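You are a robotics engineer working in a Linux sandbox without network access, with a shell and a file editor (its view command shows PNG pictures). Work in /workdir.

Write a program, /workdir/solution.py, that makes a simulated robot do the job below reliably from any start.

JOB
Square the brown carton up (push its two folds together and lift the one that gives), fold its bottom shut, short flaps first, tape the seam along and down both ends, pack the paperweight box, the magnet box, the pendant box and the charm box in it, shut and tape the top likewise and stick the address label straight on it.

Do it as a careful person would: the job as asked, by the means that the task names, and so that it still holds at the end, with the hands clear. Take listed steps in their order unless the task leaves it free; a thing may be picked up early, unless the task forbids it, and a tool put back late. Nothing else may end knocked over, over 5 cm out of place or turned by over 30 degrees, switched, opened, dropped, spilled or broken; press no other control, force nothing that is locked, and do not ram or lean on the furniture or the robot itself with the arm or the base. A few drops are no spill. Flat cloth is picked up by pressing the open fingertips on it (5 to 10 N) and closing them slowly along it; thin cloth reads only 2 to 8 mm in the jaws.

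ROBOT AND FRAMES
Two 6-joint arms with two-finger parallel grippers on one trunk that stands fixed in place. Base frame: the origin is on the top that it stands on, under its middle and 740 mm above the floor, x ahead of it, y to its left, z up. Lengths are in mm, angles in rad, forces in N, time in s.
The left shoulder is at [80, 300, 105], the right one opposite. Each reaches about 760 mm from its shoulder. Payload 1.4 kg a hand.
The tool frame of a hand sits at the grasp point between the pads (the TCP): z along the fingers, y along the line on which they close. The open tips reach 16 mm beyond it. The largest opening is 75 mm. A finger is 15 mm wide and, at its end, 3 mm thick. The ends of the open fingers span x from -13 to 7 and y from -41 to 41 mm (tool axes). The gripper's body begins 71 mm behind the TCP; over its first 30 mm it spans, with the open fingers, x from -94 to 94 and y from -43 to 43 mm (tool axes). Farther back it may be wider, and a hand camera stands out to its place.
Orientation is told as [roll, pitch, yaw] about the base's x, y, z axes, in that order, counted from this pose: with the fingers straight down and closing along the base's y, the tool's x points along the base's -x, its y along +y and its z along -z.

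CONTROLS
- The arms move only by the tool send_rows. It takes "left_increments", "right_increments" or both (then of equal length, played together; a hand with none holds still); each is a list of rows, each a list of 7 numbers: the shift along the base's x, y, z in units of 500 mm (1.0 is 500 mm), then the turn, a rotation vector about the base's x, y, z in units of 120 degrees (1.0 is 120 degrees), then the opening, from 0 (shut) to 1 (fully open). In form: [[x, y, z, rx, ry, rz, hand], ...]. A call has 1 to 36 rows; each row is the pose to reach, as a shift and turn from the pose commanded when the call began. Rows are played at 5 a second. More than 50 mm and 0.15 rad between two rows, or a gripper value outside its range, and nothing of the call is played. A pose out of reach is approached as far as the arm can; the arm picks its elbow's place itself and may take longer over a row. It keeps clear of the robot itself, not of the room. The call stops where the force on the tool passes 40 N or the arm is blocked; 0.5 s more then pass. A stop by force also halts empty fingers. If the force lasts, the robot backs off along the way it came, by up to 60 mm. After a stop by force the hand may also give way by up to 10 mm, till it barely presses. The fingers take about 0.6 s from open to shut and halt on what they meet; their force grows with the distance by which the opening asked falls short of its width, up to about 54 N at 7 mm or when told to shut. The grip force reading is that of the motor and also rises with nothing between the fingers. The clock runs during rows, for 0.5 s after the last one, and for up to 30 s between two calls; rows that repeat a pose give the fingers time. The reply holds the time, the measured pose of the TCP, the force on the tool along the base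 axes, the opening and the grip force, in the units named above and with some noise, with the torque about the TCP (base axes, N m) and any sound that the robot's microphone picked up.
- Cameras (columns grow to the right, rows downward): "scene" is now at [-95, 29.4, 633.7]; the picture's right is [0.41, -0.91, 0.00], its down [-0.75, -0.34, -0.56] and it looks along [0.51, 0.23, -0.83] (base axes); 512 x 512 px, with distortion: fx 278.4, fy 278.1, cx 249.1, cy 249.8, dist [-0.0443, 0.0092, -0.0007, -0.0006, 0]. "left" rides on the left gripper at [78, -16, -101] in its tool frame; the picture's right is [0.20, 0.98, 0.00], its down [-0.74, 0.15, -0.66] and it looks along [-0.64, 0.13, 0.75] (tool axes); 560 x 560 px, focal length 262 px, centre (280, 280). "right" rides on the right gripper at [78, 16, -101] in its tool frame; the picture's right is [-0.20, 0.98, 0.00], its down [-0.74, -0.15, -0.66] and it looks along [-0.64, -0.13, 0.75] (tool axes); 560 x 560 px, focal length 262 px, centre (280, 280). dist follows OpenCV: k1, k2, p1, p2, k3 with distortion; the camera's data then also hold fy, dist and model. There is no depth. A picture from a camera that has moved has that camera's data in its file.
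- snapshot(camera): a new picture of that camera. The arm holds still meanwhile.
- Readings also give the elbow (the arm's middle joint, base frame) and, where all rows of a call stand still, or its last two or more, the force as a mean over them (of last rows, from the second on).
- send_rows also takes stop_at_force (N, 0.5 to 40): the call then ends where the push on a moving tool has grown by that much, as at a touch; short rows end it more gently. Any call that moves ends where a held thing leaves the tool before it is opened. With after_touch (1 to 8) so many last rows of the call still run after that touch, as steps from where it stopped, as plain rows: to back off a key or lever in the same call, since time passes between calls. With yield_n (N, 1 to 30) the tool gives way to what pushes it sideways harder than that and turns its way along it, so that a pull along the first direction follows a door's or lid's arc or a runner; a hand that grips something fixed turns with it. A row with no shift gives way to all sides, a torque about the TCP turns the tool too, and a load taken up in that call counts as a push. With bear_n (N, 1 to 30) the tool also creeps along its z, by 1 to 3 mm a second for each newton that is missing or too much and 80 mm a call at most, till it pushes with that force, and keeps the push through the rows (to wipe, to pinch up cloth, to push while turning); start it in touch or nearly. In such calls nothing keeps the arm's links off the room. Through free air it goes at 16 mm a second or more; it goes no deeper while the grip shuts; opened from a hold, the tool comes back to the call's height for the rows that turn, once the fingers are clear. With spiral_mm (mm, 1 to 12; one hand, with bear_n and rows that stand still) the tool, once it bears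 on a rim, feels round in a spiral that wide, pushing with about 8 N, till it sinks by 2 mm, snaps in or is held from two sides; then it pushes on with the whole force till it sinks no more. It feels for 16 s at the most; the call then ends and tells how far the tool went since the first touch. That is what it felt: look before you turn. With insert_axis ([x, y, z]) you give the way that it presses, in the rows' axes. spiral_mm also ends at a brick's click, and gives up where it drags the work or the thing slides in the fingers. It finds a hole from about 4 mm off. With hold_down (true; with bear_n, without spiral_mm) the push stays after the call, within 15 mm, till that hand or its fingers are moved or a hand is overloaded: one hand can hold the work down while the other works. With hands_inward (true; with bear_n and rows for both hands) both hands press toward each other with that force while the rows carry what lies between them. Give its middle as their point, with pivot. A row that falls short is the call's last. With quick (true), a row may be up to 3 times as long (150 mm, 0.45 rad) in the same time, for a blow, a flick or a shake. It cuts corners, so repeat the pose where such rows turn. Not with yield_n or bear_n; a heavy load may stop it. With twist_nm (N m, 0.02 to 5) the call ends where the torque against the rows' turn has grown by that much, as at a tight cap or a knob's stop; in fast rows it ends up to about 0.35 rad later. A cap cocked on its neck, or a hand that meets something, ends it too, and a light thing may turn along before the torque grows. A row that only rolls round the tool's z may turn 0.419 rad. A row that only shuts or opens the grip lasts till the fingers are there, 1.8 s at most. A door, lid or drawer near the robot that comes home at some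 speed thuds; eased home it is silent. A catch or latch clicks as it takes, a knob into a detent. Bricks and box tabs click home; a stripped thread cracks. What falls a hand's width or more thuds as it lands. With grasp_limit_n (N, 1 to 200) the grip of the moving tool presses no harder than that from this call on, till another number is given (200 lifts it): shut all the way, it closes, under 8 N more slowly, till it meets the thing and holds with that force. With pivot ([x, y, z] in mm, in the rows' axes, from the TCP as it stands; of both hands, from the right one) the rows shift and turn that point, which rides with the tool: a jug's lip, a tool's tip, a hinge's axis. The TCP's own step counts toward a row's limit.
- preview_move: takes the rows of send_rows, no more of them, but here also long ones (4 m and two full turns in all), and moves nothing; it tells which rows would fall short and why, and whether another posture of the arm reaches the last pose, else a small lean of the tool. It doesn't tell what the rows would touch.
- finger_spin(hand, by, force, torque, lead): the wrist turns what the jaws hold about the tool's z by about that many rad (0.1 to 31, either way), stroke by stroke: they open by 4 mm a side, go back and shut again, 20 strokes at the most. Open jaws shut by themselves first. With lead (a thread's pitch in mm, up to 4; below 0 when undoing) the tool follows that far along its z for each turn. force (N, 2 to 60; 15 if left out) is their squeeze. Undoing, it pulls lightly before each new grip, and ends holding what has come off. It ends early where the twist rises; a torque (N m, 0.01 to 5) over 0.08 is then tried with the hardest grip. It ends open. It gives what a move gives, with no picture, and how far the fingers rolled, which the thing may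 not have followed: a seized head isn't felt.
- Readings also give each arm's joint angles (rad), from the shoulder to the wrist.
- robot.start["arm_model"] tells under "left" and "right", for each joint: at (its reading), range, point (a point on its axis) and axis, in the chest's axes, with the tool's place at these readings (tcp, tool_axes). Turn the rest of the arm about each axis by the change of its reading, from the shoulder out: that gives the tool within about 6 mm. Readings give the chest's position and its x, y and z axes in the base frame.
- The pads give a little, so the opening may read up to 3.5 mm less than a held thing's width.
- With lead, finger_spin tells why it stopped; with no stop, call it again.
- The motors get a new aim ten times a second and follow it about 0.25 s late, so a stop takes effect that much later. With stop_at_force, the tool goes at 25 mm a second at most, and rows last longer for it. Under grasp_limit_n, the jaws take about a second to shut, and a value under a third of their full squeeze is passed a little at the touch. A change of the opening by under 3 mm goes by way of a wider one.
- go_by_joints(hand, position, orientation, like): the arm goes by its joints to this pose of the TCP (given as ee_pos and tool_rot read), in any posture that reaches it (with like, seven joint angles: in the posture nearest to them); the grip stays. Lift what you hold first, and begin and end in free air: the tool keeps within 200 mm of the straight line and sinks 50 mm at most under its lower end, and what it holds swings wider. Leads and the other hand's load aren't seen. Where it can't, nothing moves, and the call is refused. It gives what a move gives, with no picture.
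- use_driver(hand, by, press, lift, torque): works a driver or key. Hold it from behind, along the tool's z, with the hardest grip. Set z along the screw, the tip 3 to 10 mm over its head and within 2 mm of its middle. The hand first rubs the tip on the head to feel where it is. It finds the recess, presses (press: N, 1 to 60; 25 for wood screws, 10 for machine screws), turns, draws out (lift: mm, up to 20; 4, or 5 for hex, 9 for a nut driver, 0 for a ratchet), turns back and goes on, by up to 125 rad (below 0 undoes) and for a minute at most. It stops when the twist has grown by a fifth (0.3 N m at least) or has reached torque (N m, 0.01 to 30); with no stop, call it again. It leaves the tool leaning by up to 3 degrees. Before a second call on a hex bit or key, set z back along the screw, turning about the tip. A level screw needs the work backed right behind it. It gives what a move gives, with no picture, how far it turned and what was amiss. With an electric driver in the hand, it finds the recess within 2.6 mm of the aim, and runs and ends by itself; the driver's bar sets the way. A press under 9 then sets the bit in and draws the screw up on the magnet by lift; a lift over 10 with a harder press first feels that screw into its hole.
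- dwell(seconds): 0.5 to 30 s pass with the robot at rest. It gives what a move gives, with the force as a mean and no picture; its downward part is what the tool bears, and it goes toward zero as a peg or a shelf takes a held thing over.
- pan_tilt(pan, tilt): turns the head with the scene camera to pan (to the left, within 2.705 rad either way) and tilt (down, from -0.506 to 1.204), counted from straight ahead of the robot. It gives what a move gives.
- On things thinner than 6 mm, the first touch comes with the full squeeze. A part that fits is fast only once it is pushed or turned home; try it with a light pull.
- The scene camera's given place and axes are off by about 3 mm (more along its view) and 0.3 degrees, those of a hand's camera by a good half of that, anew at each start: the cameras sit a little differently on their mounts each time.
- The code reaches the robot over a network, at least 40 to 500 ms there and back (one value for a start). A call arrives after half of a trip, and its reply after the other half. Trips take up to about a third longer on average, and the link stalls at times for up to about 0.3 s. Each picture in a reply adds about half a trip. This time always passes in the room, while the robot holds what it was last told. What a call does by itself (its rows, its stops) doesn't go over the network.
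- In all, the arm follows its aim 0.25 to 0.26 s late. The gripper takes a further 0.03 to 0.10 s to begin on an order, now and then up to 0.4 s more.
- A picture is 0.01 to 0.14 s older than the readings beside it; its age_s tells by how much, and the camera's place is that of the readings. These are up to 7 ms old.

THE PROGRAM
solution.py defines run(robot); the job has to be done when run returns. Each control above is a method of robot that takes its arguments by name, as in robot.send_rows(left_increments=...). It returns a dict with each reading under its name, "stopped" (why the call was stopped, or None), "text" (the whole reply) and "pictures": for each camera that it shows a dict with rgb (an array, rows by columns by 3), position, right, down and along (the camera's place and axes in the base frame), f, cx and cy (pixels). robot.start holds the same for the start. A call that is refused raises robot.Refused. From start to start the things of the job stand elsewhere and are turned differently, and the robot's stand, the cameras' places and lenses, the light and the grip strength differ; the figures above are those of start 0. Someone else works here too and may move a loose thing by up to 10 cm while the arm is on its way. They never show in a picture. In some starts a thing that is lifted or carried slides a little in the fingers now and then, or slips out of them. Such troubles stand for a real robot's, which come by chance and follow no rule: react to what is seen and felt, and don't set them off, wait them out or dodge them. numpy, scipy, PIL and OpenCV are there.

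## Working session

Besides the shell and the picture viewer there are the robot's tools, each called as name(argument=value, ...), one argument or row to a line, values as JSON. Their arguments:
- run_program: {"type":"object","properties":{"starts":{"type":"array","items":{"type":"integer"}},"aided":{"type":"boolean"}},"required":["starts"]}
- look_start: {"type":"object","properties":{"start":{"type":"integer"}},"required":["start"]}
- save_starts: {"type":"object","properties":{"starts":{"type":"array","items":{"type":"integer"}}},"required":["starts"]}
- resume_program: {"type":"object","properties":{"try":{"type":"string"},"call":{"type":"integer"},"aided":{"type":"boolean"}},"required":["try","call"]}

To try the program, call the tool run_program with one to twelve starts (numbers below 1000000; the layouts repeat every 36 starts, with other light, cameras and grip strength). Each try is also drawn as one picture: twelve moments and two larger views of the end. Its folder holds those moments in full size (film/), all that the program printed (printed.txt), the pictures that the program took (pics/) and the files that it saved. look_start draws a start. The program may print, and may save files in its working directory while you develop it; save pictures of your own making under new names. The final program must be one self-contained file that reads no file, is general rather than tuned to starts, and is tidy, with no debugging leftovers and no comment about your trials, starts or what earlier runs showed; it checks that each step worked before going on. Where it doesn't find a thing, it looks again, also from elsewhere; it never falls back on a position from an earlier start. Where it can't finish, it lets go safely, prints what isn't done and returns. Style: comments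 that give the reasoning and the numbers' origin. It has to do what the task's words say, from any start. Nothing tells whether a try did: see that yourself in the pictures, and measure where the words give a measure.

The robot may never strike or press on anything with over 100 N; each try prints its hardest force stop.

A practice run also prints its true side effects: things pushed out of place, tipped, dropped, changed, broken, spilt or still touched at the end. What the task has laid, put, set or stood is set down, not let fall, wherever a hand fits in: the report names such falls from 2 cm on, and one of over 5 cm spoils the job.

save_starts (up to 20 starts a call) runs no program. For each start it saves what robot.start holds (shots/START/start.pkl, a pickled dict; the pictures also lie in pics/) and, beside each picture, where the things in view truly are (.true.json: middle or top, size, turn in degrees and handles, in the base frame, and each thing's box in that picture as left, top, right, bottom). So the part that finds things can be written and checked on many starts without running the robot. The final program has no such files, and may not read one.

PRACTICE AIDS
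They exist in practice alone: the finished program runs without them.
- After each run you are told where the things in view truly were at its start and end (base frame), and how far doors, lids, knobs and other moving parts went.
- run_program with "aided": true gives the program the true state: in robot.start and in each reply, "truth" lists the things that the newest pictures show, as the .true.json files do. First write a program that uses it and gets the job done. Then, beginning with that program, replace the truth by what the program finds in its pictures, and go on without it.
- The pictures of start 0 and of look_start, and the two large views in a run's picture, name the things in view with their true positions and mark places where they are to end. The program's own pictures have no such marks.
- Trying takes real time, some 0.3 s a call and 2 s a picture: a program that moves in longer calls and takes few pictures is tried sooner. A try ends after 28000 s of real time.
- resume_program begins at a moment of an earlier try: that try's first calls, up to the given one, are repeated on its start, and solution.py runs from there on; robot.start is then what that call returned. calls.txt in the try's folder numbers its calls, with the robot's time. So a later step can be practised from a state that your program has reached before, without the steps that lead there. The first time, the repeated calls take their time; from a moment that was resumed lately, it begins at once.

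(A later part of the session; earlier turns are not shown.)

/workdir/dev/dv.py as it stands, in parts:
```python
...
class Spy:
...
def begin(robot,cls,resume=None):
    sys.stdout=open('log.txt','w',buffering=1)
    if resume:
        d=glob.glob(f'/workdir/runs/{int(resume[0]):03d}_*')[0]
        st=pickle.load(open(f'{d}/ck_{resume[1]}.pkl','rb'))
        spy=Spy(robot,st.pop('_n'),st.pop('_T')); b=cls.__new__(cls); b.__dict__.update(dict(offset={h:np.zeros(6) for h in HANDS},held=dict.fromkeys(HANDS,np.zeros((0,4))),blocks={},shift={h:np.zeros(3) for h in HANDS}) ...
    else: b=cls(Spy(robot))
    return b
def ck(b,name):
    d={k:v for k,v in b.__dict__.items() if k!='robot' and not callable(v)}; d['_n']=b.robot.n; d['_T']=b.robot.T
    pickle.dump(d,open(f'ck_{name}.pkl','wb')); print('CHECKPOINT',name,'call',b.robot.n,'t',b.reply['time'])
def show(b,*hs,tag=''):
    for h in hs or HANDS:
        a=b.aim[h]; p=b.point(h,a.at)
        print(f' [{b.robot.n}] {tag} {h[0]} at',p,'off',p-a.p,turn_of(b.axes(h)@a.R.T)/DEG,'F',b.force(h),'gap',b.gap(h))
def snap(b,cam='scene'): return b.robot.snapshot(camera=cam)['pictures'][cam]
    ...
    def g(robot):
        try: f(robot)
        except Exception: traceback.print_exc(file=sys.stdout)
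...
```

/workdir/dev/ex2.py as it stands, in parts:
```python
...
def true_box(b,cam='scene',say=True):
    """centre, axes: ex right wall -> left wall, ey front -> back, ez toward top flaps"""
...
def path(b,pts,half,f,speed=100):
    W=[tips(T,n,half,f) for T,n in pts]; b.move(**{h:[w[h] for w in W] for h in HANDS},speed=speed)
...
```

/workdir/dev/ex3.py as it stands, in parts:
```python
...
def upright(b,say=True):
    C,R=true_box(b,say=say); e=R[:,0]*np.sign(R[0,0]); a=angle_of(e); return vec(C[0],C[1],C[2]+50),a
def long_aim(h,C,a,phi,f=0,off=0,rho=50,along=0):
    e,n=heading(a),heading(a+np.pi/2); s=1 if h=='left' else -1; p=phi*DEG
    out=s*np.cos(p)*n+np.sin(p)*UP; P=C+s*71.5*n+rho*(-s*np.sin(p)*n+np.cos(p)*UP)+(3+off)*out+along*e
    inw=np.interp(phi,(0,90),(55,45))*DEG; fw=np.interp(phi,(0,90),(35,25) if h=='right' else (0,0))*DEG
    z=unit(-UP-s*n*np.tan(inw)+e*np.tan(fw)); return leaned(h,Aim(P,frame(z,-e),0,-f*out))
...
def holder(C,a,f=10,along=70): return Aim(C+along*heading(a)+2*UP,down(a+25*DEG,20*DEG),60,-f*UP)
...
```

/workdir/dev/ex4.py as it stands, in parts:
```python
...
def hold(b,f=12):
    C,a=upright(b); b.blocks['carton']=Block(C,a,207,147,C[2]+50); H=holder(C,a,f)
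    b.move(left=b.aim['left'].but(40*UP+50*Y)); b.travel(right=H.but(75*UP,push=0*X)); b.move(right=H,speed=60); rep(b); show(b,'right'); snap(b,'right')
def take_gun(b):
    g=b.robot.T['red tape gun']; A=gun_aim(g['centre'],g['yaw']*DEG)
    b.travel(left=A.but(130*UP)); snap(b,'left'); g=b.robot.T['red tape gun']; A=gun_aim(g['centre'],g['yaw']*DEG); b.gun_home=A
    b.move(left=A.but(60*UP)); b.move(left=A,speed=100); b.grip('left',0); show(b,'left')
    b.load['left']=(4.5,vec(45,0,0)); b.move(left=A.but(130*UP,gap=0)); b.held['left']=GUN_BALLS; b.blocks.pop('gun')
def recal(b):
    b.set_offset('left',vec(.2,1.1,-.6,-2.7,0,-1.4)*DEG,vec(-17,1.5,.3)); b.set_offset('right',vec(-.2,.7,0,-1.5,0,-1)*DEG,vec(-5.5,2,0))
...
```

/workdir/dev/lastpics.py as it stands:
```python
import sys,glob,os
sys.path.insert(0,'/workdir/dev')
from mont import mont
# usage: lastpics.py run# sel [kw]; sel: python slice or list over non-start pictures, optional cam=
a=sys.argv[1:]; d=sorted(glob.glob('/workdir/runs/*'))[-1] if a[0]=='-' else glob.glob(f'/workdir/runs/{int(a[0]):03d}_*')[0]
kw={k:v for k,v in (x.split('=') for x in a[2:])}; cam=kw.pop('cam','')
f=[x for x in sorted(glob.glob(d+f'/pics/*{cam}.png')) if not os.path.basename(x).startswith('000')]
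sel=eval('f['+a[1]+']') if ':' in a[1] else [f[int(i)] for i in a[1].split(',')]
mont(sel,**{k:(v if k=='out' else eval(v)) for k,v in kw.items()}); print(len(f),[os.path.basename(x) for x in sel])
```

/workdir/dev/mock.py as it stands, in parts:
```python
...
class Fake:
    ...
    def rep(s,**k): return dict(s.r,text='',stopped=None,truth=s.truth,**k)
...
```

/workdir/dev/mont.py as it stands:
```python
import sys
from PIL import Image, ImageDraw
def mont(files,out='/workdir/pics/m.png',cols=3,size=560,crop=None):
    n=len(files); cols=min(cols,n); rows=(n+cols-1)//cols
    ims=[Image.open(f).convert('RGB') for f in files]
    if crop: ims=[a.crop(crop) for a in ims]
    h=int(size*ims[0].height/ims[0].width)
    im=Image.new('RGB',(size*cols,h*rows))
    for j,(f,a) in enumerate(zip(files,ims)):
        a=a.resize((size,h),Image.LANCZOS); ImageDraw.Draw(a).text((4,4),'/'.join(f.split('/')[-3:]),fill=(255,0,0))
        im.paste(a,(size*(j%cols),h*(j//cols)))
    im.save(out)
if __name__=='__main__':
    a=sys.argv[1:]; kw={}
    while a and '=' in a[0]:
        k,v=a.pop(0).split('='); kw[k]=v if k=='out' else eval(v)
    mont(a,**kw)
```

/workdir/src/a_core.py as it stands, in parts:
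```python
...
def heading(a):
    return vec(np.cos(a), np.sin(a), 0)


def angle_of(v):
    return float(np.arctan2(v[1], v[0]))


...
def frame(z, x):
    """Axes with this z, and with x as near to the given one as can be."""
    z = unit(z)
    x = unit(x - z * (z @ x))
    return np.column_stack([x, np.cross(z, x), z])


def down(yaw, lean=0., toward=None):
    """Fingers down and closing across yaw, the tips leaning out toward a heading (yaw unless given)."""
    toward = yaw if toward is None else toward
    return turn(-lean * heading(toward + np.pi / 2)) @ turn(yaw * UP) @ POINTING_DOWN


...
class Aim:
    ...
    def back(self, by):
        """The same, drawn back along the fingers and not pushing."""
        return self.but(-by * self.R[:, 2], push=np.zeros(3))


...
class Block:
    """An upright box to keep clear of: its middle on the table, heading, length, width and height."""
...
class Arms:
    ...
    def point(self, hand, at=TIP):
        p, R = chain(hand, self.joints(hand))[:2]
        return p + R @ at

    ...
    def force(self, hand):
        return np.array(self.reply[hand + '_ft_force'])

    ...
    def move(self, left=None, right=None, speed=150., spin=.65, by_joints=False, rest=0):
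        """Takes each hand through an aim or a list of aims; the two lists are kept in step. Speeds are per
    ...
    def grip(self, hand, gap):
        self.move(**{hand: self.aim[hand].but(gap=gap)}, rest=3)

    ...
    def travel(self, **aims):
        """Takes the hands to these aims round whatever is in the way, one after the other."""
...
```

View /workdir/pics/m.png

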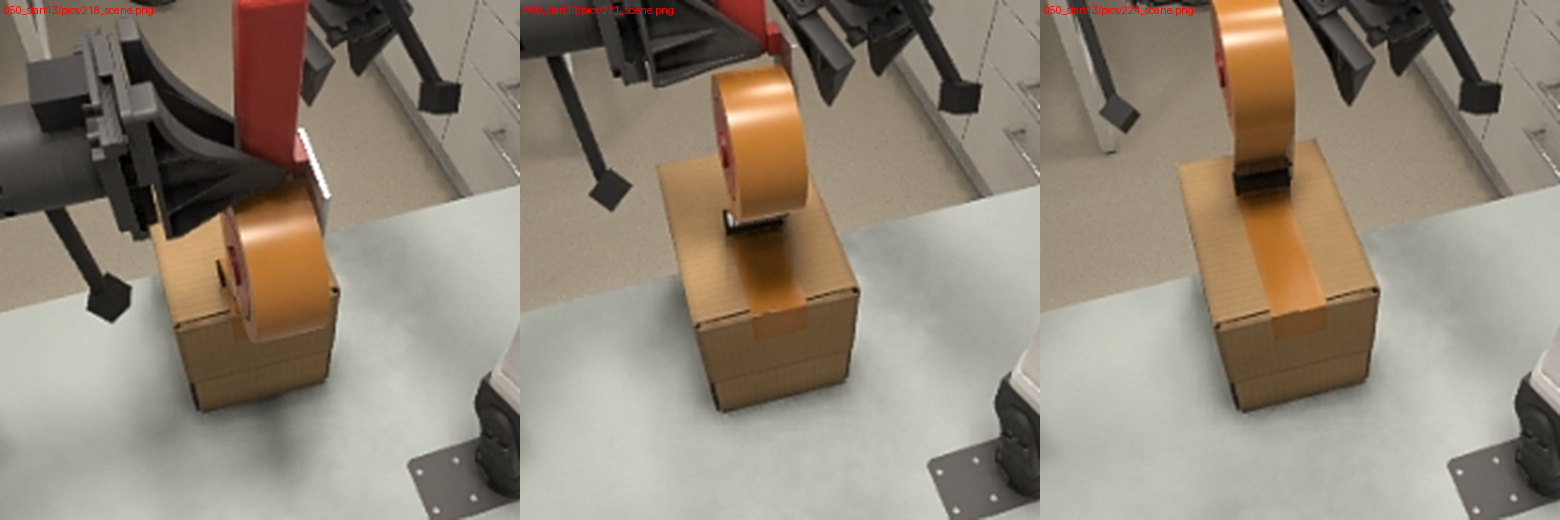

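```bash
cd /workdir; cat >> dev/ex4.py <<'E'
def gun_at(P,a,beta,f=0*X,at=vec(181,32,-2)):
    s=heading(a); return Aim(P,frame(heading(a-np.pi/2),-(np.cos(beta*DEG)*s+np.sin(beta*DEG)*UP)),0,f,at)
def gun_rep(b,tag=''):
    C,R=true_box(b); e=R[:,0]*np.sign(R[0,0]); n=np.cross(UP,e); snap(b,'left'); g=b.robot.T['red tape gun']; c=vec(*g['centre']); d=vec(*g['handles'][0])-c; beta=np.arctan2(d[2],d@e)+10.1*DEG
    P=c-141*(np.cos(beta)*e+np.sin(beta)*UP)+50*(np.sin(beta)*e-np.cos(beta)*UP)-141*(d@n)/94*n; a=b.aim['left']; M=np.column_stack([e,n,UP])
    print('   ',tag,'roller-C',((P-C)@M).round(),'beta',round(beta/DEG),'tilt',g['tilt'],'model',((b.point('left',a.at)-C)@M).round(),'off',((b.point('left',a.at)-a.p)@M).round(),'F',b.force('left'),'Fr',b.force('right'),[k for k in b.robot.fresh if 'tape' in k and 'gun' not in k] or '')
def yaw_by_flap(b,to,end):
    C,R=true_box(b); n=R[:,0]*np.sign(R[1,0]); a=angle_of(n)-np.pi/2; C=C*vec(1,1,0)
    def at(C,a,g): return Aim(C+71.5*heading(a)+212*UP,down(a-np.pi/2,50*DEG),g)
    b.move(right=b.aim['right'].but(-70*Y+20*UP),left=b.aim['left'].but(60*UP+30*Y))
    b.move(left=at(C,a,60).back(70),by_joints=True); b.move(left=at(C,a,60),speed=100); b.grip('left',0); show(b,'left')
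    b.move(left=[at(C+t*(vec(*to,0)-C),a+t*(np.pi/2+end-a),0) for t in(.25,.5,.75,1)]); rep(b); show(b,'left')
    b.grip('left',50); b.move(left=b.aim['left'].back(70)); rep(b)
def longs(b):
    C,a=upright(b); b.blocks['carton']=Block(C,a,207,147,C[2]+70)
    def at(*x,**k): return {h:long_aim(h,C,a,*x,**k) for h in HANDS}
    def go(*ws,**k): b.move(**{h:[w[h] for w in ws] for h in HANDS},**k)
    b.move(left=b.aim['left'].but(40*UP)); b.travel(**at(0,0,30))
    go(at(0,0),at(15,2),at(40,3),at(70,4.5),at(92,7,rho=52),speed=70); rep(b)
    go(at(85),at(60),at(30,0,30),speed=80); rep(b)
def tape1(b):
    C,a=upright(b); e,n=heading(a),heading(a+np.pi/2); C=C+2.5*UP; b.blocks['carton']=Block(C,a,207,147,C[2])
    G=lambda x,z,beta,f=0*X:gun_at(C+x*e+z*UP,a,beta,f)
    b.travel(left=G(-150,40,95)); b.move(left=G(-130,-55,100)); gun_rep(b)
    b.move(left=G(-116,-55,100,3*e),speed=50); gun_rep(b)
    b.move(left=G(-116,-5,100,3*e),speed=50); gun_rep(b)
    b.move(left=[G(-103.5-12.5*np.cos(t),12.5*np.sin(t),100,3*np.cos(t)*e-5*np.sin(t)*UP) for t in (.5,1,1.57)]+[G(-60,12.5,95,-7*UP)],speed=50); gun_rep(b)
    H=holder(C,a); b.move(right=[H.but(30*UP,push=0*X),H.but(70*UP-120*n,push=0*X)])
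    b.move(left=G(50,12.5,50,-7*UP),speed=60); gun_rep(b)
    H=Aim(C-50*e-25*n,down(a+75*DEG,30*DEG),30,-12*UP)
    b.move(right=[H.but(50*UP-100*n,push=0*X),H.but(30*UP,push=0*X)],by_joints=True); b.move(right=H,speed=60); show(b,'right')
    b.move(left=G(95,12.5,30,-6*UP),speed=50); gun_rep(b)
    b.move(left=[G(103.5+12.5*np.sin(t),12.5*np.cos(t),30-15*t/1.57,-4*(np.sin(t)*e+np.cos(t)*UP)) for t in (0,.5,1,1.57)],speed=40); gun_rep(b); ck(b,'corner')
    b.move(left=G(116,-55,12,-4*e),speed=40); gun_rep(b); ck(b,'down')
    return G,e
E
cat > solution.py <<'E'
import sys; sys.path.insert(0,'/workdir/dev')
from ex4 import *
@guard
def run(robot):
    b=begin(robot,Arms,(43,'shorts')); recal(b)
    yaw_by_flap(b,(295,-90),15*DEG); longs(b); hold(b); take_gun(b); ck(b,'gun')
    G,e=tape1(b)
    for beta in (25,38,48): b.move(left=G(116,-55,beta,-3*e),speed=40); gun_rep(b)
    b.move(left=G(125,-60,48,0*e),speed=40); gun_rep(b)
    b.move(left=G(150,-65,48,0*e),speed=40); gun_rep(b)
    b.move(left=G(180,-65,50,0*e),speed=40); gun_rep(b); ck(b,'off')
E
python3 dev/mock.py "yaw_by_flap=(316,-96,122,90),upright=(295,-90,121,15),rep=(300,-100,122,0)"
```

```text
MOCK 4.]

During handling of the above exception, another exception occurred:

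Traceback (most recent call last):
  File "/workdir/dev/dv.py", line 44, in g
    try: f(robot)
         ~^^^^^^^
  File "solution.py", line 7, in run
    G,e=tape1(b)
        ~~~~~^^^
  File "/workdir/dev/ex4.py", line 48, in tape1
    b.travel(left=G(-150,40,95)); b.move(left=G(-130,-55,100)); gun_rep(b)
    ~~~~~~~~^^^^^^^^^^^^^^^^^^^^
  File "/workdir/src/a_core.py", line 358, in travel
    detour = self.route(order[0], aims[order[0]])
  File "/workdir/src/a_core.py", line 327, in route
    raise Trouble(f'the {hand} hand has no room at {aim.p.round()}')
dv.Trouble: the left hand has no room at [ 150. -129.  214.]
```

```bash
cd /workdir; cat >> dev/ex4.py <<'E'
GUN_BALLS=np.array([(77+26*np.cos(t),-26+26*np.sin(t),0,33) for t in np.arange(8)*np.pi/4]+[(181,32,-12,16),(181,32,12,16),(168,5,-12,16),(168,5,12,16),(145,10,0,30),(-30,0,0,16),(-65,0,0,16),(-100,0,0,16)],float)
E
sed -i 's/(295,-90),15\*DEG/(300,-70),12*DEG/' solution.py; python3 dev/mock.py "yaw_by_flap=(316,-96,122,90),upright=(300,-70,121,12),rep=(300,-100,122,0)"
```

```text
MOCK ok 167.] beta 10 tilt 0 model [  59. -166.   13.] off [-4. -6. 26.] F [ 6.  -3.1  3.7] Fr [-0.5  1.7 -0.3] 
CHECKPOINT off call 165 t 235.59999999999997
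```

resume_program(
  try="043_start13",
  call=111,
  aided=true,
)

```text
start 13: the program ran to its end; ended at 218 s after 47 calls; force stops 0; side effects: order gun is still touched; picture: runs/052_start13/film.png
truly, at the start (base frame, mm): brown carton middle [247.0, -187.0, 2.0], turned 98.0 degrees; paperweight box middle [182.0, -502.0, 28.0], turned -129.0 degrees; brown carton inside top [292.0, -181.0, 74.0], turned 98.0 degrees; magnet box middle [115.0, -576.0, 28.0], turned -137.0 degrees; pendant box middle [257.0, -568.0, 28.0], turned -134.0 degrees; charm box middle [190.0, -643.0, 28.0], turned -126.0 degrees; address label middle [277.0, 312.0, 75.0], turned 121.0 degrees; brown carton left bottom flap middle [333.0, -205.0, 8.0], turned to 0.0 degrees (shut 90.0, open 0.0); label feeder middle [254.0, 299.0, 38.0], turned 121.0 degrees; brown carton front bottom flap middle [333.0, -175.0, 2.0], turned to 0.0 degrees (shut 90.0, open 0.0); brown carton left wall middle [252.0, -217.0, 8.0], turned to 2.0 degrees (shut 90.0, open 0.0); brown carton left top flap middle [170.0, -229.0, 8.0], turned to 0.0 degrees (shut 90.0, open 0.0); brown carton front top flap middle [162.0, -199.0, 2.0], turned to 0.0 degrees (shut 90.0, open 0.0); red tape gun middle [208.0, 115.0, 29.0], turned -175.0 degrees; brown carton back bottom flap middle [313.0, -37.0, 11.0], turned to 0.0 degrees (shut 90.0, open 0.0); brown carton back wall middle [228.0, -49.0, 11.0], turned to 178.0 degrees (shut 90.0, open 0.0)
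truly, at the end (base frame, mm): brown carton middle [676.0, 89.0, -697.0], turned 59.0 degrees; paperweight box middle [182.0, -502.0, 28.0], turned -129.0 degrees; brown carton inside top [749.0, 46.0, -691.0], turned 59.0 degrees; magnet box middle [115.0, -576.0, 28.0], turned -137.0 degrees; pendant box middle [257.0, -568.0, 28.0], turned -134.0 degrees; charm box middle [190.0, -643.0, 28.0], turned -126.0 degrees; address label middle [277.0, 312.0, 75.0], turned 121.0 degrees; red tape gun middle [420.0, -56.0, 291.0], turned -176.0 degrees
truly, parts that move: brown carton left bottom flap turns from 90 (shut) to 0 (open) degrees: 0 at the start, 0 to 90 on the way, 88.7 at the end; brown carton front bottom flap turns from 90 (shut) to 0 (open) degrees: 0 at the start, -1.4 to 90.3 on the way, 53.1 at the end; brown carton left wall turns from 90 (shut) to 0 (open) degrees: 2 at the start, 2 to 89.3 on the way, 88.4 at the end; brown carton left top flap turns from 90 (shut) to 0 (open) degrees: 0 at the start, 0 to 1 on the way, 0.9 at the end; brown carton front top flap turns from 90 (shut) to 0 (open) degrees: 0 at the start, -1.5 to 0.7 on the way, 0.4 at the end; brown carton back bottom flap turns from 90 (shut) to 0 (open) degrees: 0 at the start, -1.4 to 90 on the way, 52.9 at the end; brown carton back wall turns from 90 (shut) to 0 (open) degrees: 178 at the start, 90.7 to 178 on the way, 92.7 at the end; brown carton right bottom flap turns from 90 (shut) to 0 (open) degrees: 87.4 at the start, 87.3 to 90 on the way, 88.7 at the end
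```

```bash
cd /workdir; dev/log 220 | grep -v 'tips in'; python3 dev/lastpics.py - -8,-6,-3,-1 cam=scene size=400 cols=4 'crop=(130,100,380,350)'
```

```text
/workdir/runs/052_start13 23:15
   BOX [316. -96. 122.] ex [  -3. -100.   -0.] ez [   0.    0. -100.] th 87 lb=84 rb=87
 [116]  l at [387.7 -96.8 218.4] off [-0.2  1.5  6.4] [-0.7 -0.3 -0. ] F [1.8 1.  2.6] gap 2.5
   BOX [312. -63. 125.] ex [98. 21.  3.] ez [   3.    1. -100.] th 87 lb=84 rb=87
 [118]  l at [288.8   6.9 222.4] off [ 3.6  7.  10.4] [-0.3 -1.6  0.1] F [0.6 4.6 1. ] gap 2.5
   BOX [314. -62. 122.] ex [98. 21.  0.] ez [   0.    0. -100.] th 87 lb=84 rb=87
   BOX [314. -62. 122.] ex [98. 21.  0.] ez [   0.    0. -100.] th 87 lb=84 rb=87
   BOX [314. -62. 121.] ex [98. 19. -0.] ez [  -0.   -0. -100.] th 89 bb=85 fb=90 lb=90 rb=90
   BOX [315. -63. 122.] ex [98. 19. -0.] ez [  -0.   -0. -100.] th 88 bb=43 fb=46 lb=88 rb=88
   BOX [315. -63. 122.] ex [98. 19. -0.] ez [  -0.   -0. -100.] th 88 bb=43 fb=46 lb=88 rb=88
   BOX [316. -64. 121.] ex [98. 18.  0.] ez [   0.   -0. -100.] th 88 bb=90 fb=90 lb=90 rb=90
 [134]  r at [380.1 -52.  169.8] off [-4.1 -2.1 -3.8] [-0.9  1.5  0.2] F [ 1.4  1.6 11.7] gap 59.0
 [140]  l at [270.3 511.9  16.5] off [2.  1.5 4.5] [ 0.3 -0.8  0.1] F [-0.1 -0.3  2. ] gap 22.0
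CHECKPOINT gun call 141 t 193.9
   BOX [316. -64. 121.] ex [98. 18.  0.] ez [   0.    0. -100.] th 88 bb=90 fb=90 lb=90 rb=90
   BOX [316. -64. 121.] ex [98. 18. -0.] ez [  -0.   -0. -100.] th 88 bb=90 fb=90 lb=90
     roller-C [-125.   -0.   -9.] beta 102 tilt 88 model [-131.   -0.   -2.] off [-1. -0.  1.] F [-0.6 -1.3 -1.5] Fr [ 1.3  0.6 11. ] 
   BOX [316. -64. 122.] ex [98. 18. -0.] ez [  -0.   -0. -100.] th 88 bb=90 fb=90 lb=90
     roller-C [-116.   -2.   -8.] beta 102 tilt 88 model [-118.   -3.   -1.] off [-2. -3.  1.] F [-4.4 -2.8 -3.3] Fr [ 1.5  1.5 11.9] 
   BOX [316. -64. 122.] ex [98. 18. -0.] ez [  -0.   -0. -100.] th 88 bb=90 fb=90 lb=90
     roller-C [-117.   -3.   37.] beta 101 tilt 89 model [-117.   -2.   44.] off [-1. -2. -3.] F [-2.9  1.2 -6.6] Fr [ 0.6  0.7 12.1] 
   BOX [317. -64. 121.] ex [98. 17.  0.] ez [   0.   -0. -100.] th 88 bb=90 fb=90 lb=90 rb=90
     roller-C [-118.   47.  -17.] beta 85 tilt 76 model [-115.   43.   -5.] off [-54.  43. -70.] F [-5.3  0.4 -4.8] Fr [ 1.4  1.8 11. ] 
  >> 157 heard: thud
Traceback (most recent call last):
  File "/workdir/dev/dv.py", line 44, in g
    try: f(robot)
         ~^^^^^^^
  File "solution.py", line 7, in run
    G,e=tape1(b)
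        ~~~~~^^^
  File "/workdir/dev/ex4.py", line 53, in tape1
    b.move(left=G(50,12.5,50,-7*UP),speed=60); gun_rep(b)
                                               ~~~~~~~^^^
  File "/workdir/dev/ex4.py", line 28, in gun_rep
    C,R=true_box(b); e=R[:,0]*np.sign(R[0,0]); n=np.cross(UP,e); snap(b,'left'); g=b.robot.T['red tape gun']; c=vec(*g['centre']); d=vec(*g['handles'][0])-c; beta=np.arctan2(d[2],d@e)+10.1*DEG
        ~~~~~~~~^^^
  File "/workdir/dev/ex2.py", line 6, in true_box
    th=[T[k]['now'] if k!='back wall' else 180-T[k]['now'] for k in('left wall','right wall','back wall') if k in T][0]*DEG
       ~~~~~~~~~~~~~~~~~~~~~~~~~~~~~~~~~~~~~~~~~~~~~~~~~~~~~~~~~~~~~~~~~~~~~~~~~~~~~~~~~~~~~~~~~~~~~~~~~~~~~~~~~~~~~^^^
IndexError: list index out of range
15 ['164_scene.png', '177_scene.png', '186_scene.png', '193_scene.png']
```

View /workdir/pics/m.png

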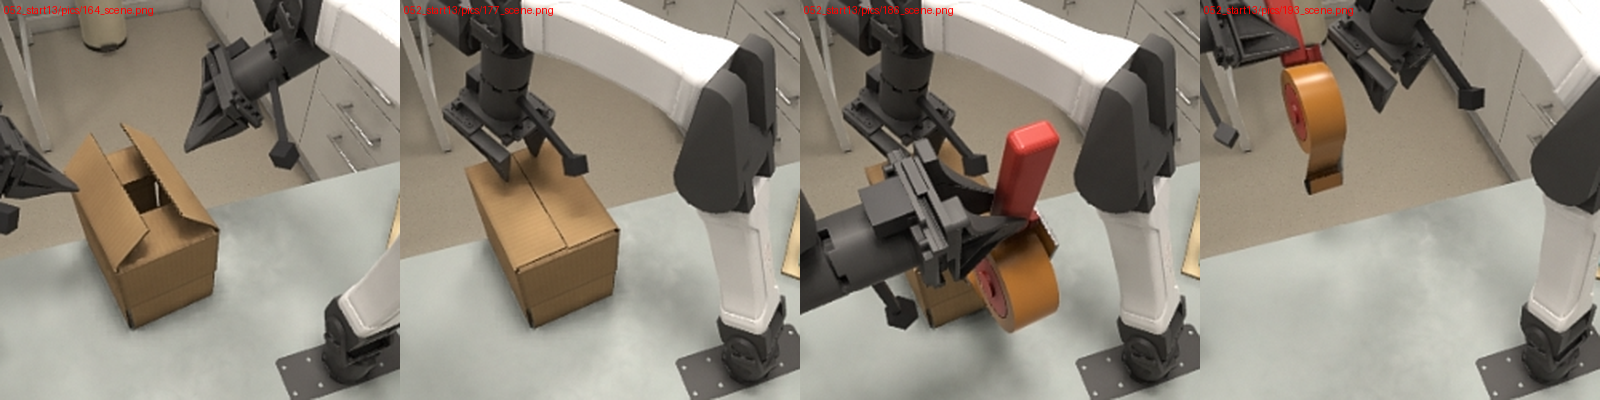

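```bash
cd /workdir
cat >> dev/ex4.py <<'E'
def holder(C,a,f=14,along=30,back=0): return Aim(C+along*heading(a)+2*UP,down(a+45*DEG,20*DEG),75,-f*UP-back*heading(a))
def heard(b): return 'rip' in b.reply['text']
E
cat > solution.py <<'E'
import sys; sys.path.insert(0,'/workdir/dev')
from ex4 import *
@guard
def run(robot):
    b=begin(robot,Arms,(52,'gun'))
    C,a=upright(b); e,n=heading(a),heading(a+np.pi/2); H=holder(C,a)
    b.move(right=[b.aim['right'].but(60*UP,push=0*X),H.but(60*UP,push=0*X)]); b.move(right=H,speed=60); show(b,'right')
    C,a=upright(b); e,n=heading(a),heading(a+np.pi/2); C=C+2.5*UP; b.blocks['carton']=Block(C,a,207,147,C[2])
    G=lambda x,z,beta,f=0*X:gun_at(C+x*e+z*UP,a,beta,f)
    b.travel(left=G(-150,40,95)); b.move(left=G(-135,-48,100)); gun_rep(b); ck(b,'wall')
    for f in (3,5,7,9,12):
        b.move(left=G(-117,-48,100,f*e),right=holder(C,a,back=f*.4),speed=50,rest=3); F=b.force('left')
        b.move(left=G(-117,-20,100,f*e),speed=40); r=heard(b); print(f,F,r); gun_rep(b)
        if r: break
        b.move(left=[G(-135,-20,100),G(-135,-48,100)],right=holder(C,a))
E
python3 dev/mock.py "upright=(316,-64,121,11),rep=(300,-100,122,0)"
```

```text
MOCK ok -0.2 -5.3] False
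     roller-C [-110.  559. -166.] beta 10 tilt 0 model [ -7.  16. 109.] off [110.  16.  76.] F [-1.2 -0.2 -5.3] Fr [ 1.3  0.3 12.7] 
```

resume_program(
  try="052_start13",
  call=141,
  aided=true,
)

```text
start 13: the program ran to its end; ended at 211 s after 12 calls; force stops 0; side effects: order carton back bottom is still touched; order carton front bottom is still touched; order gun is still touched; picture: runs/053_start13/film.png
truly, at the start (base frame, mm): brown carton middle [247.0, -187.0, 2.0], turned 98.0 degrees; paperweight box middle [182.0, -502.0, 28.0], turned -129.0 degrees; brown carton inside top [292.0, -181.0, 74.0], turned 98.0 degrees; magnet box middle [115.0, -576.0, 28.0], turned -137.0 degrees; pendant box middle [257.0, -568.0, 28.0], turned -134.0 degrees; charm box middle [190.0, -643.0, 28.0], turned -126.0 degrees; address label middle [277.0, 312.0, 75.0], turned 121.0 degrees; brown carton left bottom flap middle [333.0, -205.0, 8.0], turned to 0.0 degrees (shut 90.0, open 0.0); label feeder middle [254.0, 299.0, 38.0], turned 121.0 degrees; brown carton front bottom flap middle [333.0, -175.0, 2.0], turned to 0.0 degrees (shut 90.0, open 0.0); brown carton left wall middle [252.0, -217.0, 8.0], turned to 2.0 degrees (shut 90.0, open 0.0); brown carton left top flap middle [170.0, -229.0, 8.0], turned to 0.0 degrees (shut 90.0, open 0.0); brown carton front top flap middle [162.0, -199.0, 2.0], turned to 0.0 degrees (shut 90.0, open 0.0); red tape gun middle [208.0, 115.0, 29.0], turned -175.0 degrees; brown carton back bottom flap middle [313.0, -37.0, 11.0], turned to 0.0 degrees (shut 90.0, open 0.0); brown carton back wall middle [228.0, -49.0, 11.0], turned to 178.0 degrees (shut 90.0, open 0.0)
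truly, at the end (base frame, mm): brown carton middle [305.0, 6.0, 121.0], turned -168.0 degrees; paperweight box middle [182.0, -502.0, 28.0], turned -129.0 degrees; brown carton inside top [319.0, -64.0, 166.0], turned -168.0 degrees; magnet box middle [115.0, -576.0, 28.0], turned -137.0 degrees; pendant box middle [257.0, -568.0, 28.0], turned -134.0 degrees; charm box middle [190.0, -643.0, 28.0], turned -126.0 degrees; address label middle [277.0, 312.0, 75.0], turned 121.0 degrees; brown carton back bottom flap middle [323.0, -100.0, 172.0], turned to 89.9 degrees (shut 90.0, open 0.0); brown carton front bottom flap middle [312.0, -28.0, 172.0], turned to 90.3 degrees (shut 90.0, open 0.0); red tape gun middle [129.0, -112.0, 270.0], turned 19.0 degrees; brown carton back wall middle [330.0, -135.0, 121.0], turned to 91.8 degrees (shut 90.0, open 0.0); brown carton right wall middle [218.0, -85.0, 121.0], turned to 88.2 degrees (shut 90.0, open 0.0); brown carton front top flap middle [305.0, 6.0, 35.0], turned to 1.0 degrees (shut 90.0, open 0.0); brown carton right top flap middle [218.0, -85.0, 39.0], turned to 0.1 degrees (shut 90.0, open 0.0); leaflet middle [-192.0, -141.0, 133.0], turned 93.0 degrees; label feeder middle [254.0, 299.0, 38.0], turned 121.0 degrees
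truly, parts that move: brown carton left bottom flap turns from 90 (shut) to 0 (open) degrees: 0 at the start, 0 to 90.1 on the way, 90 at the end; brown carton front bottom flap turns from 90 (shut) to 0 (open) degrees: 0 at the start, -1.4 to 90.3 on the way, 90.3 at the end; brown carton left wall turns from 90 (shut) to 0 (open) degrees: 2 at the start, 2 to 89.3 on the way, 88.2 at the end; brown carton left top flap turns from 90 (shut) to 0 (open) degrees: 0 at the start, 0 to 1 on the way, 1 at the end; brown carton front top flap turns from 90 (shut) to 0 (open) degrees: 0 at the start, -1.5 to 1 on the way, 1 at the end; brown carton back bottom flap turns from 90 (shut) to 0 (open) degrees: 0 at the start, -1.4 to 89.9 on the way, 89.9 at the end; brown carton back wall turns from 90 (shut) to 0 (open) degrees: 178 at the start, 90.7 to 178 on the way, 91.8 at the end; brown carton right bottom flap turns from 90 (shut) to 0 (open) degrees: 87.4 at the start, 87.3 to 90.2 on the way, 90 at the end
```

```bash
cd /workdir; dev/log 220 | grep -v 'tips in'
```

```text
/workdir/runs/053_start13 23:18
   BOX [316. -64. 121.] ex [98. 18.  0.] ez [   0.   -0. -100.] th 88 bb=90 fb=90 lb=90 rb=90
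 [144]  r at [342.  -63.2 169.8] off [-3.5 -4.5 -3.5] [-1.2  1.3  0.2] F [ 0.8  1.1 14.7] gap 74.1
   BOX [317. -64. 121.] ex [98. 20.  0.] ez [   0.    0. -100.] th 88 bb=90 fb=90 lb=90 rb=90
   BOX [317. -65. 121.] ex [98. 20.  0.] ez [   0.    0. -100.] th 88 bb=90 fb=90 lb=90 rb=90
     roller-C [-128.   -3.   -3.] beta 102 tilt 88 model [-135.   -1.    4.] off [-0. -1. -0.] F [ 0.7 -3.  -2. ] Fr [ 1.9  0.8 14.6] 
CHECKPOINT wall call 149 t 206.3
3 [-3.1 -3.  -2. ] True
   BOX [318. -65. 121.] ex [98. 20.  0.] ez [   0.    0. -100.] th 88 bb=90 fb=90 lb=90 rb=90
     roller-C [-117.   -4.   21.] beta 102 tilt 88 model [-118.   -2.   29.] off [-1. -2. -4.] F [-3.4  0.2 -6.9] Fr [-0.9  0.4 10.8] 
```

```bash
cd /workdir; cat >> dev/ex4.py <<'E'
def heard(b): return [l for l in b.reply['text'].split('\n') if l.startswith('heard')]
E
cat > solution.py <<'E'
import sys; sys.path.insert(0,'/workdir/dev')
from ex4 import *
@guard
def run(robot):
    b=begin(robot,Arms,(53,'wall'))
    C,a=upright(b); e,n=heading(a),heading(a+np.pi/2); C=C+2.5*UP
    G=lambda x,z,beta,f=0*X:gun_at(C+x*e+z*UP,a,beta,f)
    for z,f in ((-48,5),(-48,8),(-48,11),(-30,4),(-30,8)):
        b.move(left=G(-135,z,100)); b.move(left=G(-117,z,100,f*e),right=holder(C,a,back=f*.4),speed=50,rest=3); F=b.force('left')
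        b.move(left=G(-117,z+28,100,f*e),speed=40); r=heard(b); print(z,f,F,r); gun_rep(b)
        if r: break
        b.move(left=G(-135,z+28,100),right=holder(C,a))
E
python3 dev/mock.py "upright=(316,-64,121,11),rep=(300,-100,122,0)"
```

```text
MOCK ok 0.7 -3.  -2. ] []
     roller-C [-126.   -6.   -3.] beta 102 tilt 88 model [-41.  -1. 117.] off [76. -1. 67.] F [ 0.7 -3.  -2. ] Fr [ 1.9  0.8 14.6] 
```

resume_program(
  try="053_start13",
  call=149,
  aided=true,
)

```text
start 13: the program ran to its end; ended at 213 s after 6 calls; force stops 0; side effects: order carton back bottom is still touched; order carton front bottom is still touched; order gun is still touched; picture: runs/054_start13/film.png
truly, at the start (base frame, mm): brown carton middle [247.0, -187.0, 2.0], turned 98.0 degrees; paperweight box middle [182.0, -502.0, 28.0], turned -129.0 degrees; brown carton inside top [292.0, -181.0, 74.0], turned 98.0 degrees; magnet box middle [115.0, -576.0, 28.0], turned -137.0 degrees; pendant box middle [257.0, -568.0, 28.0], turned -134.0 degrees; charm box middle [190.0, -643.0, 28.0], turned -126.0 degrees; address label middle [277.0, 312.0, 75.0], turned 121.0 degrees; brown carton left bottom flap middle [333.0, -205.0, 8.0], turned to 0.0 degrees (shut 90.0, open 0.0); label feeder middle [254.0, 299.0, 38.0], turned 121.0 degrees; brown carton front bottom flap middle [333.0, -175.0, 2.0], turned to 0.0 degrees (shut 90.0, open 0.0); brown carton left wall middle [252.0, -217.0, 8.0], turned to 2.0 degrees (shut 90.0, open 0.0); brown carton left top flap middle [170.0, -229.0, 8.0], turned to 0.0 degrees (shut 90.0, open 0.0); brown carton front top flap middle [162.0, -199.0, 2.0], turned to 0.0 degrees (shut 90.0, open 0.0);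 red tape gun middle [208.0, 115.0, 29.0], turned -175.0 degrees; brown carton back bottom flap middle [313.0, -37.0, 11.0], turned to 0.0 degrees (shut 90.0, open 0.0); brown carton back wall middle [228.0, -49.0, 11.0], turned to 178.0 degrees (shut 90.0, open 0.0)
truly, at the end (base frame, mm): brown carton middle [305.0, 6.0, 121.0], turned -168.0 degrees; paperweight box middle [182.0, -502.0, 28.0], turned -129.0 degrees; brown carton inside top [319.0, -64.0, 166.0], turned -168.0 degrees; magnet box middle [115.0, -576.0, 28.0], turned -137.0 degrees; pendant box middle [257.0, -568.0, 28.0], turned -134.0 degrees; charm box middle [190.0, -643.0, 28.0], turned -126.0 degrees; address label middle [277.0, 312.0, 75.0], turned 121.0 degrees; brown carton back bottom flap middle [323.0, -100.0, 172.0], turned to 89.8 degrees (shut 90.0, open 0.0); brown carton front bottom flap middle [312.0, -29.0, 172.0], turned to 90.3 degrees (shut 90.0, open 0.0); red tape gun middle [130.0, -113.0, 263.0], turned 9.0 degrees; brown carton back wall middle [330.0, -135.0, 121.0], turned to 91.7 degrees (shut 90.0, open 0.0); brown carton right wall middle [218.0, -86.0, 121.0], turned to 88.3 degrees (shut 90.0, open 0.0); brown carton front top flap middle [305.0, 6.0, 35.0], turned to 0.9 degrees (shut 90.0, open 0.0); brown carton right top flap middle [218.0, -85.0, 39.0], turned to 0.1 degrees (shut 90.0, open 0.0); leaflet middle [-192.0, -141.0, 133.0], turned 93.0 degrees; label feeder middle [254.0, 299.0, 38.0], turned 121.0 degrees
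truly, parts that move: brown carton left bottom flap turns from 90 (shut) to 0 (open) degrees: 0 at the start, 0 to 90.1 on the way, 90 at the end; brown carton front bottom flap turns from 90 (shut) to 0 (open) degrees: 0 at the start, 0 to 90.3 on the way, 90.3 at the end; brown carton left wall turns from 90 (shut) to 0 (open) degrees: 2 at the start, 2 to 2 on the way, 2 at the end; brown carton left top flap turns from 90 (shut) to 0 (open) degrees: 0 at the start, 0 to 1 on the way, 0.9 at the end; brown carton front top flap turns from 90 (shut) to 0 (open) degrees: 0 at the start, 0 to 1 on the way, 0.9 at the end; brown carton back bottom flap turns from 90 (shut) to 0 (open) degrees: 0 at the start, 0 to 89.9 on the way, 89.8 at the end; brown carton back wall turns from 90 (shut) to 0 (open) degrees: 178 at the start, 91.6 to 178 on the way, 91.7 at the end; brown carton right bottom flap turns from 90 (shut) to 0 (open) degrees: 90 at the start, 88.4 to 90.2 on the way, 90.2 at the end
```

```bash
cd /workdir; dev/log 220 | grep -v 'tips in'
```

```text
/workdir/runs/054_start13 23:19
   BOX [317. -64. 121.] ex [98. 20. -0.] ez [  -0.   -0. -100.] th 88 bb=90 fb=90 lb=90
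  >> 153 heard: rip
-48 5 [-4.4 -3.6 -3.2] ['heard: rip']
   BOX [317. -65. 121.] ex [98. 20. -0.] ez [   0.   -0. -100.] th 88 bb=90 fb=90 lb=90
     roller-C [-117.  -10.   13.] beta 101 tilt 90 model [-117.   -0.   25.] off [ 0. -1. -7.] F [-5.1  0.2 -8.8] Fr [ 0.1 -0.1 10. ] 
```

```bash
cd /workdir
cat >> dev/ex4.py <<'E'
def tape2(b,rep=gun_rep):
    C,a=upright(b); e,n=heading(a),heading(a+np.pi/2); C=C+2.5*UP; M=np.column_stack([e,n,UP])
    G=lambda x,z,beta,f=0*X:gun_at(C+x*e+z*UP,a,beta,f)
    def now(): return ((b.point('left',b.aim['left'].at)-C)@M)[::2]
    b.move(left=G(-135,-50,100)); b.move(left=G(-116,-50,100,6*e),right=holder(C,a,back=2.5),speed=50,rest=3); xw=now()[0]
    b.move(left=G(xw,-12,100,5*e+3*UP),speed=50); print(heard(b),now()); xw=now()[0]; z=-12
    while now()[0]<xw+5 and z<40:
        z+=6; b.move(left=G(xw,z,100,4.5*e+3*UP)); print('  up',z,now())
    x,z=now(); zt=z+12.5-np.sqrt(max(12.5**2-max(12.5-(x-xw),0)**2,0)); rep(b)
    b.move(left=[G(xw+15,zt,100,3*e-4*UP),G(xw+55,zt,95,3*e-7*UP)],right=holder(C,a),speed=50); zt=now()[1]; rep(b)
    H=holder(C,a); b.move(right=[H.but(30*UP,push=0*X),H.but(70*UP-130*n,push=0*X)])
    b.move(left=G(50,zt,50,2*e-7*UP),speed=60); rep(b)
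    H=Aim(C-50*e-25*n,down(a+75*DEG,30*DEG),30,-12*UP)
    b.move(right=[H.but(50*UP-100*n,push=0*X),H.but(30*UP,push=0*X)],by_joints=True); b.move(right=H,speed=60); show(b,'right')
    x=90; b.move(left=G(x,now()[1],25,2*e-6*UP),speed=50); rep(b); zt=now()[1]
    while now()[1]>zt-5 and x<140:
        x+=6; b.move(left=G(x,zt,25,2*e-5*UP)); print('  out',x,now())
    x,z=now(); xf=x+12.5-np.sqrt(max(12.5**2-max(12.5-(zt-z),0)**2,0)); rep(b); ck(b,'corner')
    b.move(left=[G(xf,zt-15,20,-4*e-3*UP),G(xf,zt-68,12,-5*e-2*UP)],speed=45); rep(b); b.far=(C,a,now()[0],zt-68); ck(b,'down')
E
cat > solution.py <<'E'
import sys; sys.path.insert(0,'/workdir/dev')
from ex4 import *
@guard
def run(robot):
    b=begin(robot,Arms,(53,'wall'))
    tape2(b); C,a,x,z=b.far; e=heading(a); G=lambda x,z,beta,f=0*X:gun_at(C+x*e+z*UP,a,beta,f)
    for beta in (25,38,48): b.move(left=G(x,z,beta,-3*e),speed=40); gun_rep(b)
    b.move(left=G(x+10,z-5,48),speed=40); gun_rep(b)
    b.move(left=G(x+30,z-10,48),speed=40); gun_rep(b)
    b.move(left=G(x+55,z-10,52),speed=40); gun_rep(b); ck(b,'off')
E
python3 dev/mock.py "upright=(316,-64,121,11),rep=(300,-100,122,0)"
```

```text
MOCK ^^^^^^^^^^^^^^^^^^^^^^^^^^^^^^^^^^^^^^^^^^^
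  File "/workdir/src/a_core.py", line 242, in move
    part = {h: [self.between(h, self.aim[h], last[h], ends[h], (k + 1) / count, by_joints)
                ~~~~~~~~~~~~^^^^^^^^^^^^^^^^^^^^^^^^^^^^^^^^^^^^^^^^^^^^^^^^^^^^^^^^^^^^^^
  File "/workdir/src/a_core.py", line 230, in between
    return self.command(hand, aim) + (1 - t) * (q0 - self.command(hand, start))     # a change of load fades in
           ~~~~~~~~~~~~^^^^^^^^^^^
  File "/workdir/src/a_core.py", line 218, in command
    raise Trouble(f'the {hand} hand cannot reach {aim.p.round()} {q.round(2)}')
dv.Trouble: the left hand cannot reach [439. -40. 216.] [-0.2  1.1  0.2  0.2  1.1 -1.2]
```

resume_program(
  try="053_start13",
  call=149,
  aided=true,
)

```text
start 13: the program ran to its end; ended at 254 s after 44 calls; force stops 0; side effects: order carton back bottom is still touched; order gun is still touched; picture: runs/055_start13/film.png
truly, at the start (base frame, mm): brown carton middle [247.0, -187.0, 2.0], turned 98.0 degrees; paperweight box middle [182.0, -502.0, 28.0], turned -129.0 degrees; brown carton inside top [292.0, -181.0, 74.0], turned 98.0 degrees; magnet box middle [115.0, -576.0, 28.0], turned -137.0 degrees; pendant box middle [257.0, -568.0, 28.0], turned -134.0 degrees; charm box middle [190.0, -643.0, 28.0], turned -126.0 degrees; address label middle [277.0, 312.0, 75.0], turned 121.0 degrees; brown carton left bottom flap middle [333.0, -205.0, 8.0], turned to 0.0 degrees (shut 90.0, open 0.0); label feeder middle [254.0, 299.0, 38.0], turned 121.0 degrees; brown carton front bottom flap middle [333.0, -175.0, 2.0], turned to 0.0 degrees (shut 90.0, open 0.0); brown carton left wall middle [252.0, -217.0, 8.0], turned to 2.0 degrees (shut 90.0, open 0.0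); brown carton left top flap middle [170.0, -229.0, 8.0], turned to 0.0 degrees (shut 90.0, open 0.0); brown carton front top flap middle [162.0, -199.0, 2.0], turned to 0.0 degrees (shut 90.0, open 0.0); red tape gun middle [208.0, 115.0, 29.0], turned -175.0 degrees; brown carton back bottom flap middle [313.0, -37.0, 11.0], turned to 0.0 degrees (shut 90.0, open 0.0); brown carton back wall middle [228.0, -49.0, 11.0], turned to 178.0 degrees (shut 90.0, open 0.0)
truly, at the end (base frame, mm): brown carton middle [304.0, 7.0, 121.0], turned -168.0 degrees; paperweight box middle [182.0, -502.0, 28.0], turned -129.0 degrees; brown carton inside top [319.0, -63.0, 166.0], turned -168.0 degrees; magnet box middle [115.0, -576.0, 28.0], turned -137.0 degrees; pendant box middle [257.0, -568.0, 28.0], turned -134.0 degrees; address label middle [277.0, 312.0, 75.0], turned 121.0 degrees; brown carton right bottom flap middle [253.0, -78.0, 168.0], turned to 90.0 degrees (shut 90.0, open 0.0); brown carton back bottom flap middle [323.0, -99.0, 172.0], turned to 90.3 degrees (shut 90.0, open 0.0); red tape gun middle [530.0, -34.0, 255.0], turned -165.0 degrees; brown carton right wall middle [218.0, -85.0, 121.0], turned to 88.4 degrees (shut 90.0, open 0.0); brown carton back wall middle [331.0, -134.0, 121.0], turned to 91.6 degrees (shut 90.0, open 0.0); brown carton front bottom flap middle [312.0, -28.0, 172.0], turned to 90.1 degrees (shut 90.0, open 0.0); brown carton right top flap middle [218.0, -84.0, 39.0], turned to 0.0 degrees (shut 90.0, open 0.0); brown carton back top flap middle [330.0, -134.0, 35.0], turned to 0.2 degrees (shut 90.0, open 0.0); brown carton front top flap middle [305.0, 6.0, 35.0], turned to 1.5 degrees (shut 90.0, open 0.0); label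 feeder middle [254.0, 299.0, 38.0], turned 121.0 degrees
truly, parts that move: brown carton left bottom flap turns from 90 (shut) to 0 (open) degrees: 0 at the start, 0 to 0 on the way, 0 at the end; brown carton front bottom flap turns from 90 (shut) to 0 (open) degrees: 0 at the start, 0 to 90.3 on the way, 90.1 at the end; brown carton left wall turns from 90 (shut) to 0 (open) degrees: 2 at the start, 2 to 2 on the way, 2 at the end; brown carton left top flap turns from 90 (shut) to 0 (open) degrees: 0 at the start, 0 to 0 on the way, 0 at the end; brown carton front top flap turns from 90 (shut) to 0 (open) degrees: 0 at the start, 0 to 1.5 on the way, 1.5 at the end; brown carton back bottom flap turns from 90 (shut) to 0 (open) degrees: 0 at the start, 0 to 90.3 on the way, 90.3 at the end; brown carton back wall turns from 90 (shut) to 0 (open) degrees: 178 at the start, 91.6 to 178 on the way, 91.6 at the end; brown carton right wall turns from 90 (shut) to 0 (open) degrees: 88.1 at the start, 88.1 to 88.4 on the way, 88.4 at the end
```

```bash
cd /workdir; dev/log 200 | grep -v 'BOX'; python3 dev/lastpics.py - -9,-7,-4,-1 cam=scene size=400 cols=4 'crop=(130,100,380,350)'
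```

```text
/workdir/runs/055_start13 23:22
[] [-102.6   23.2]
  up -6 [-56.4  33.8]
     roller-C [-53. -28.  77.] beta 108 tilt 97 model [-57.  -6.  86.] off [46. -6. 40.] F [ 0.6 -1.4 -4.6] Fr [-1.  -0.4 10. ] 
  >> 157 heard: rip, rip
     roller-C [-26.  -5.  65.] beta 98 tilt 89 model [-28.  12.  74.] off [ 20.  12. -13.] F [-1.2  1.1  0.1] Fr [-1.6 -0.8 10.2] 
  >> 161 heard: rip, rip
     roller-C [ 63. -21.  65.] beta 55 tilt 92 model [70. -4. 68.] off [21. -4. -6.] F [-3.7  0.7 -0.4] Fr [1.7 0.1 2.3] 
 [165]  r at [ 265.3 -112.   171.8] off [ -7.9 -12.9  -2. ] [-2.9  1.6 -0.5] F [-0.9 -0.5 14.1] gap 29.2
     roller-C [ 89. -20.  66.] beta 28 tilt 91 model [102.  -5.  63.] off [12. -5. -5.] F [-8.3  1.7 -1.9] Fr [-1.3 -1.  14.3] 
  out 96 [106.4  10. ]
  out 102 [126.9  -3.5]
     roller-C [123. -23.  38.] beta 33 tilt 91 model [126.  -6.  49.] off [ 25.  -5. -14.] F [-5.1  0.3 -4.1] Fr [-0.2 -0.8 15.1] 
CHECKPOINT corner call 172 t 236.0
  >> 173 heard: snap
     roller-C [114. -15.  -7.] beta 17 tilt 91 model [122.  -1. -10.] off [-4.  0. -4.] F [ 9.  -0.4 -3.2] Fr [-1.  -0.7 13.7] 
CHECKPOINT down call 175 t 239.7
     roller-C [115. -16. -12.] beta 25 tilt 90 model [122.   1. -12.] off [-1.  3. -6.] F [ 3.4  0.2 -4.6] Fr [-0.7 -0.4 14.1] 
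     roller-C [114. -15. -10.] beta 38 tilt 91 model [120.   0.  -9.] off [-2.  2. -3.] F [ 8.  -1.6 -3.9] Fr [-1.1 -0.8 13.9] 
     roller-C [115. -16. -11.] beta 47 tilt 91 model [119.  -1.  -8.] off [-4.  1. -2.] F [ 6.9 -1.2 -4.2] Fr [-0.8 -1.  14. ] 
     roller-C [125. -16.  -7.] beta 50 tilt 91 model [133.  -3.  -4.] off [ 0. -1.  6.] F [-5.   1.4 -5.3] Fr [-1.3 -1.  14.6] 
     roller-C [147. -21. -11.] beta 50 tilt 92 model [154.  -5.  -8.] off [ 2. -2.  7.] F [-6.3  1.2 -6. ] Fr [-1.5 -1.4 12.9] 
     roller-C [171. -20. -10.] beta 54 tilt 92 model [178.  -5.  -7.] off [ 1. -2.  8.] F [-9.2  2.6 -6.9] Fr [-1.5 -0.1 14.9] 
CHECKPOINT off call 193 t 253.4
13 ['208_scene.png', '215_scene.png', '224_scene.png', '233_scene.png']
```

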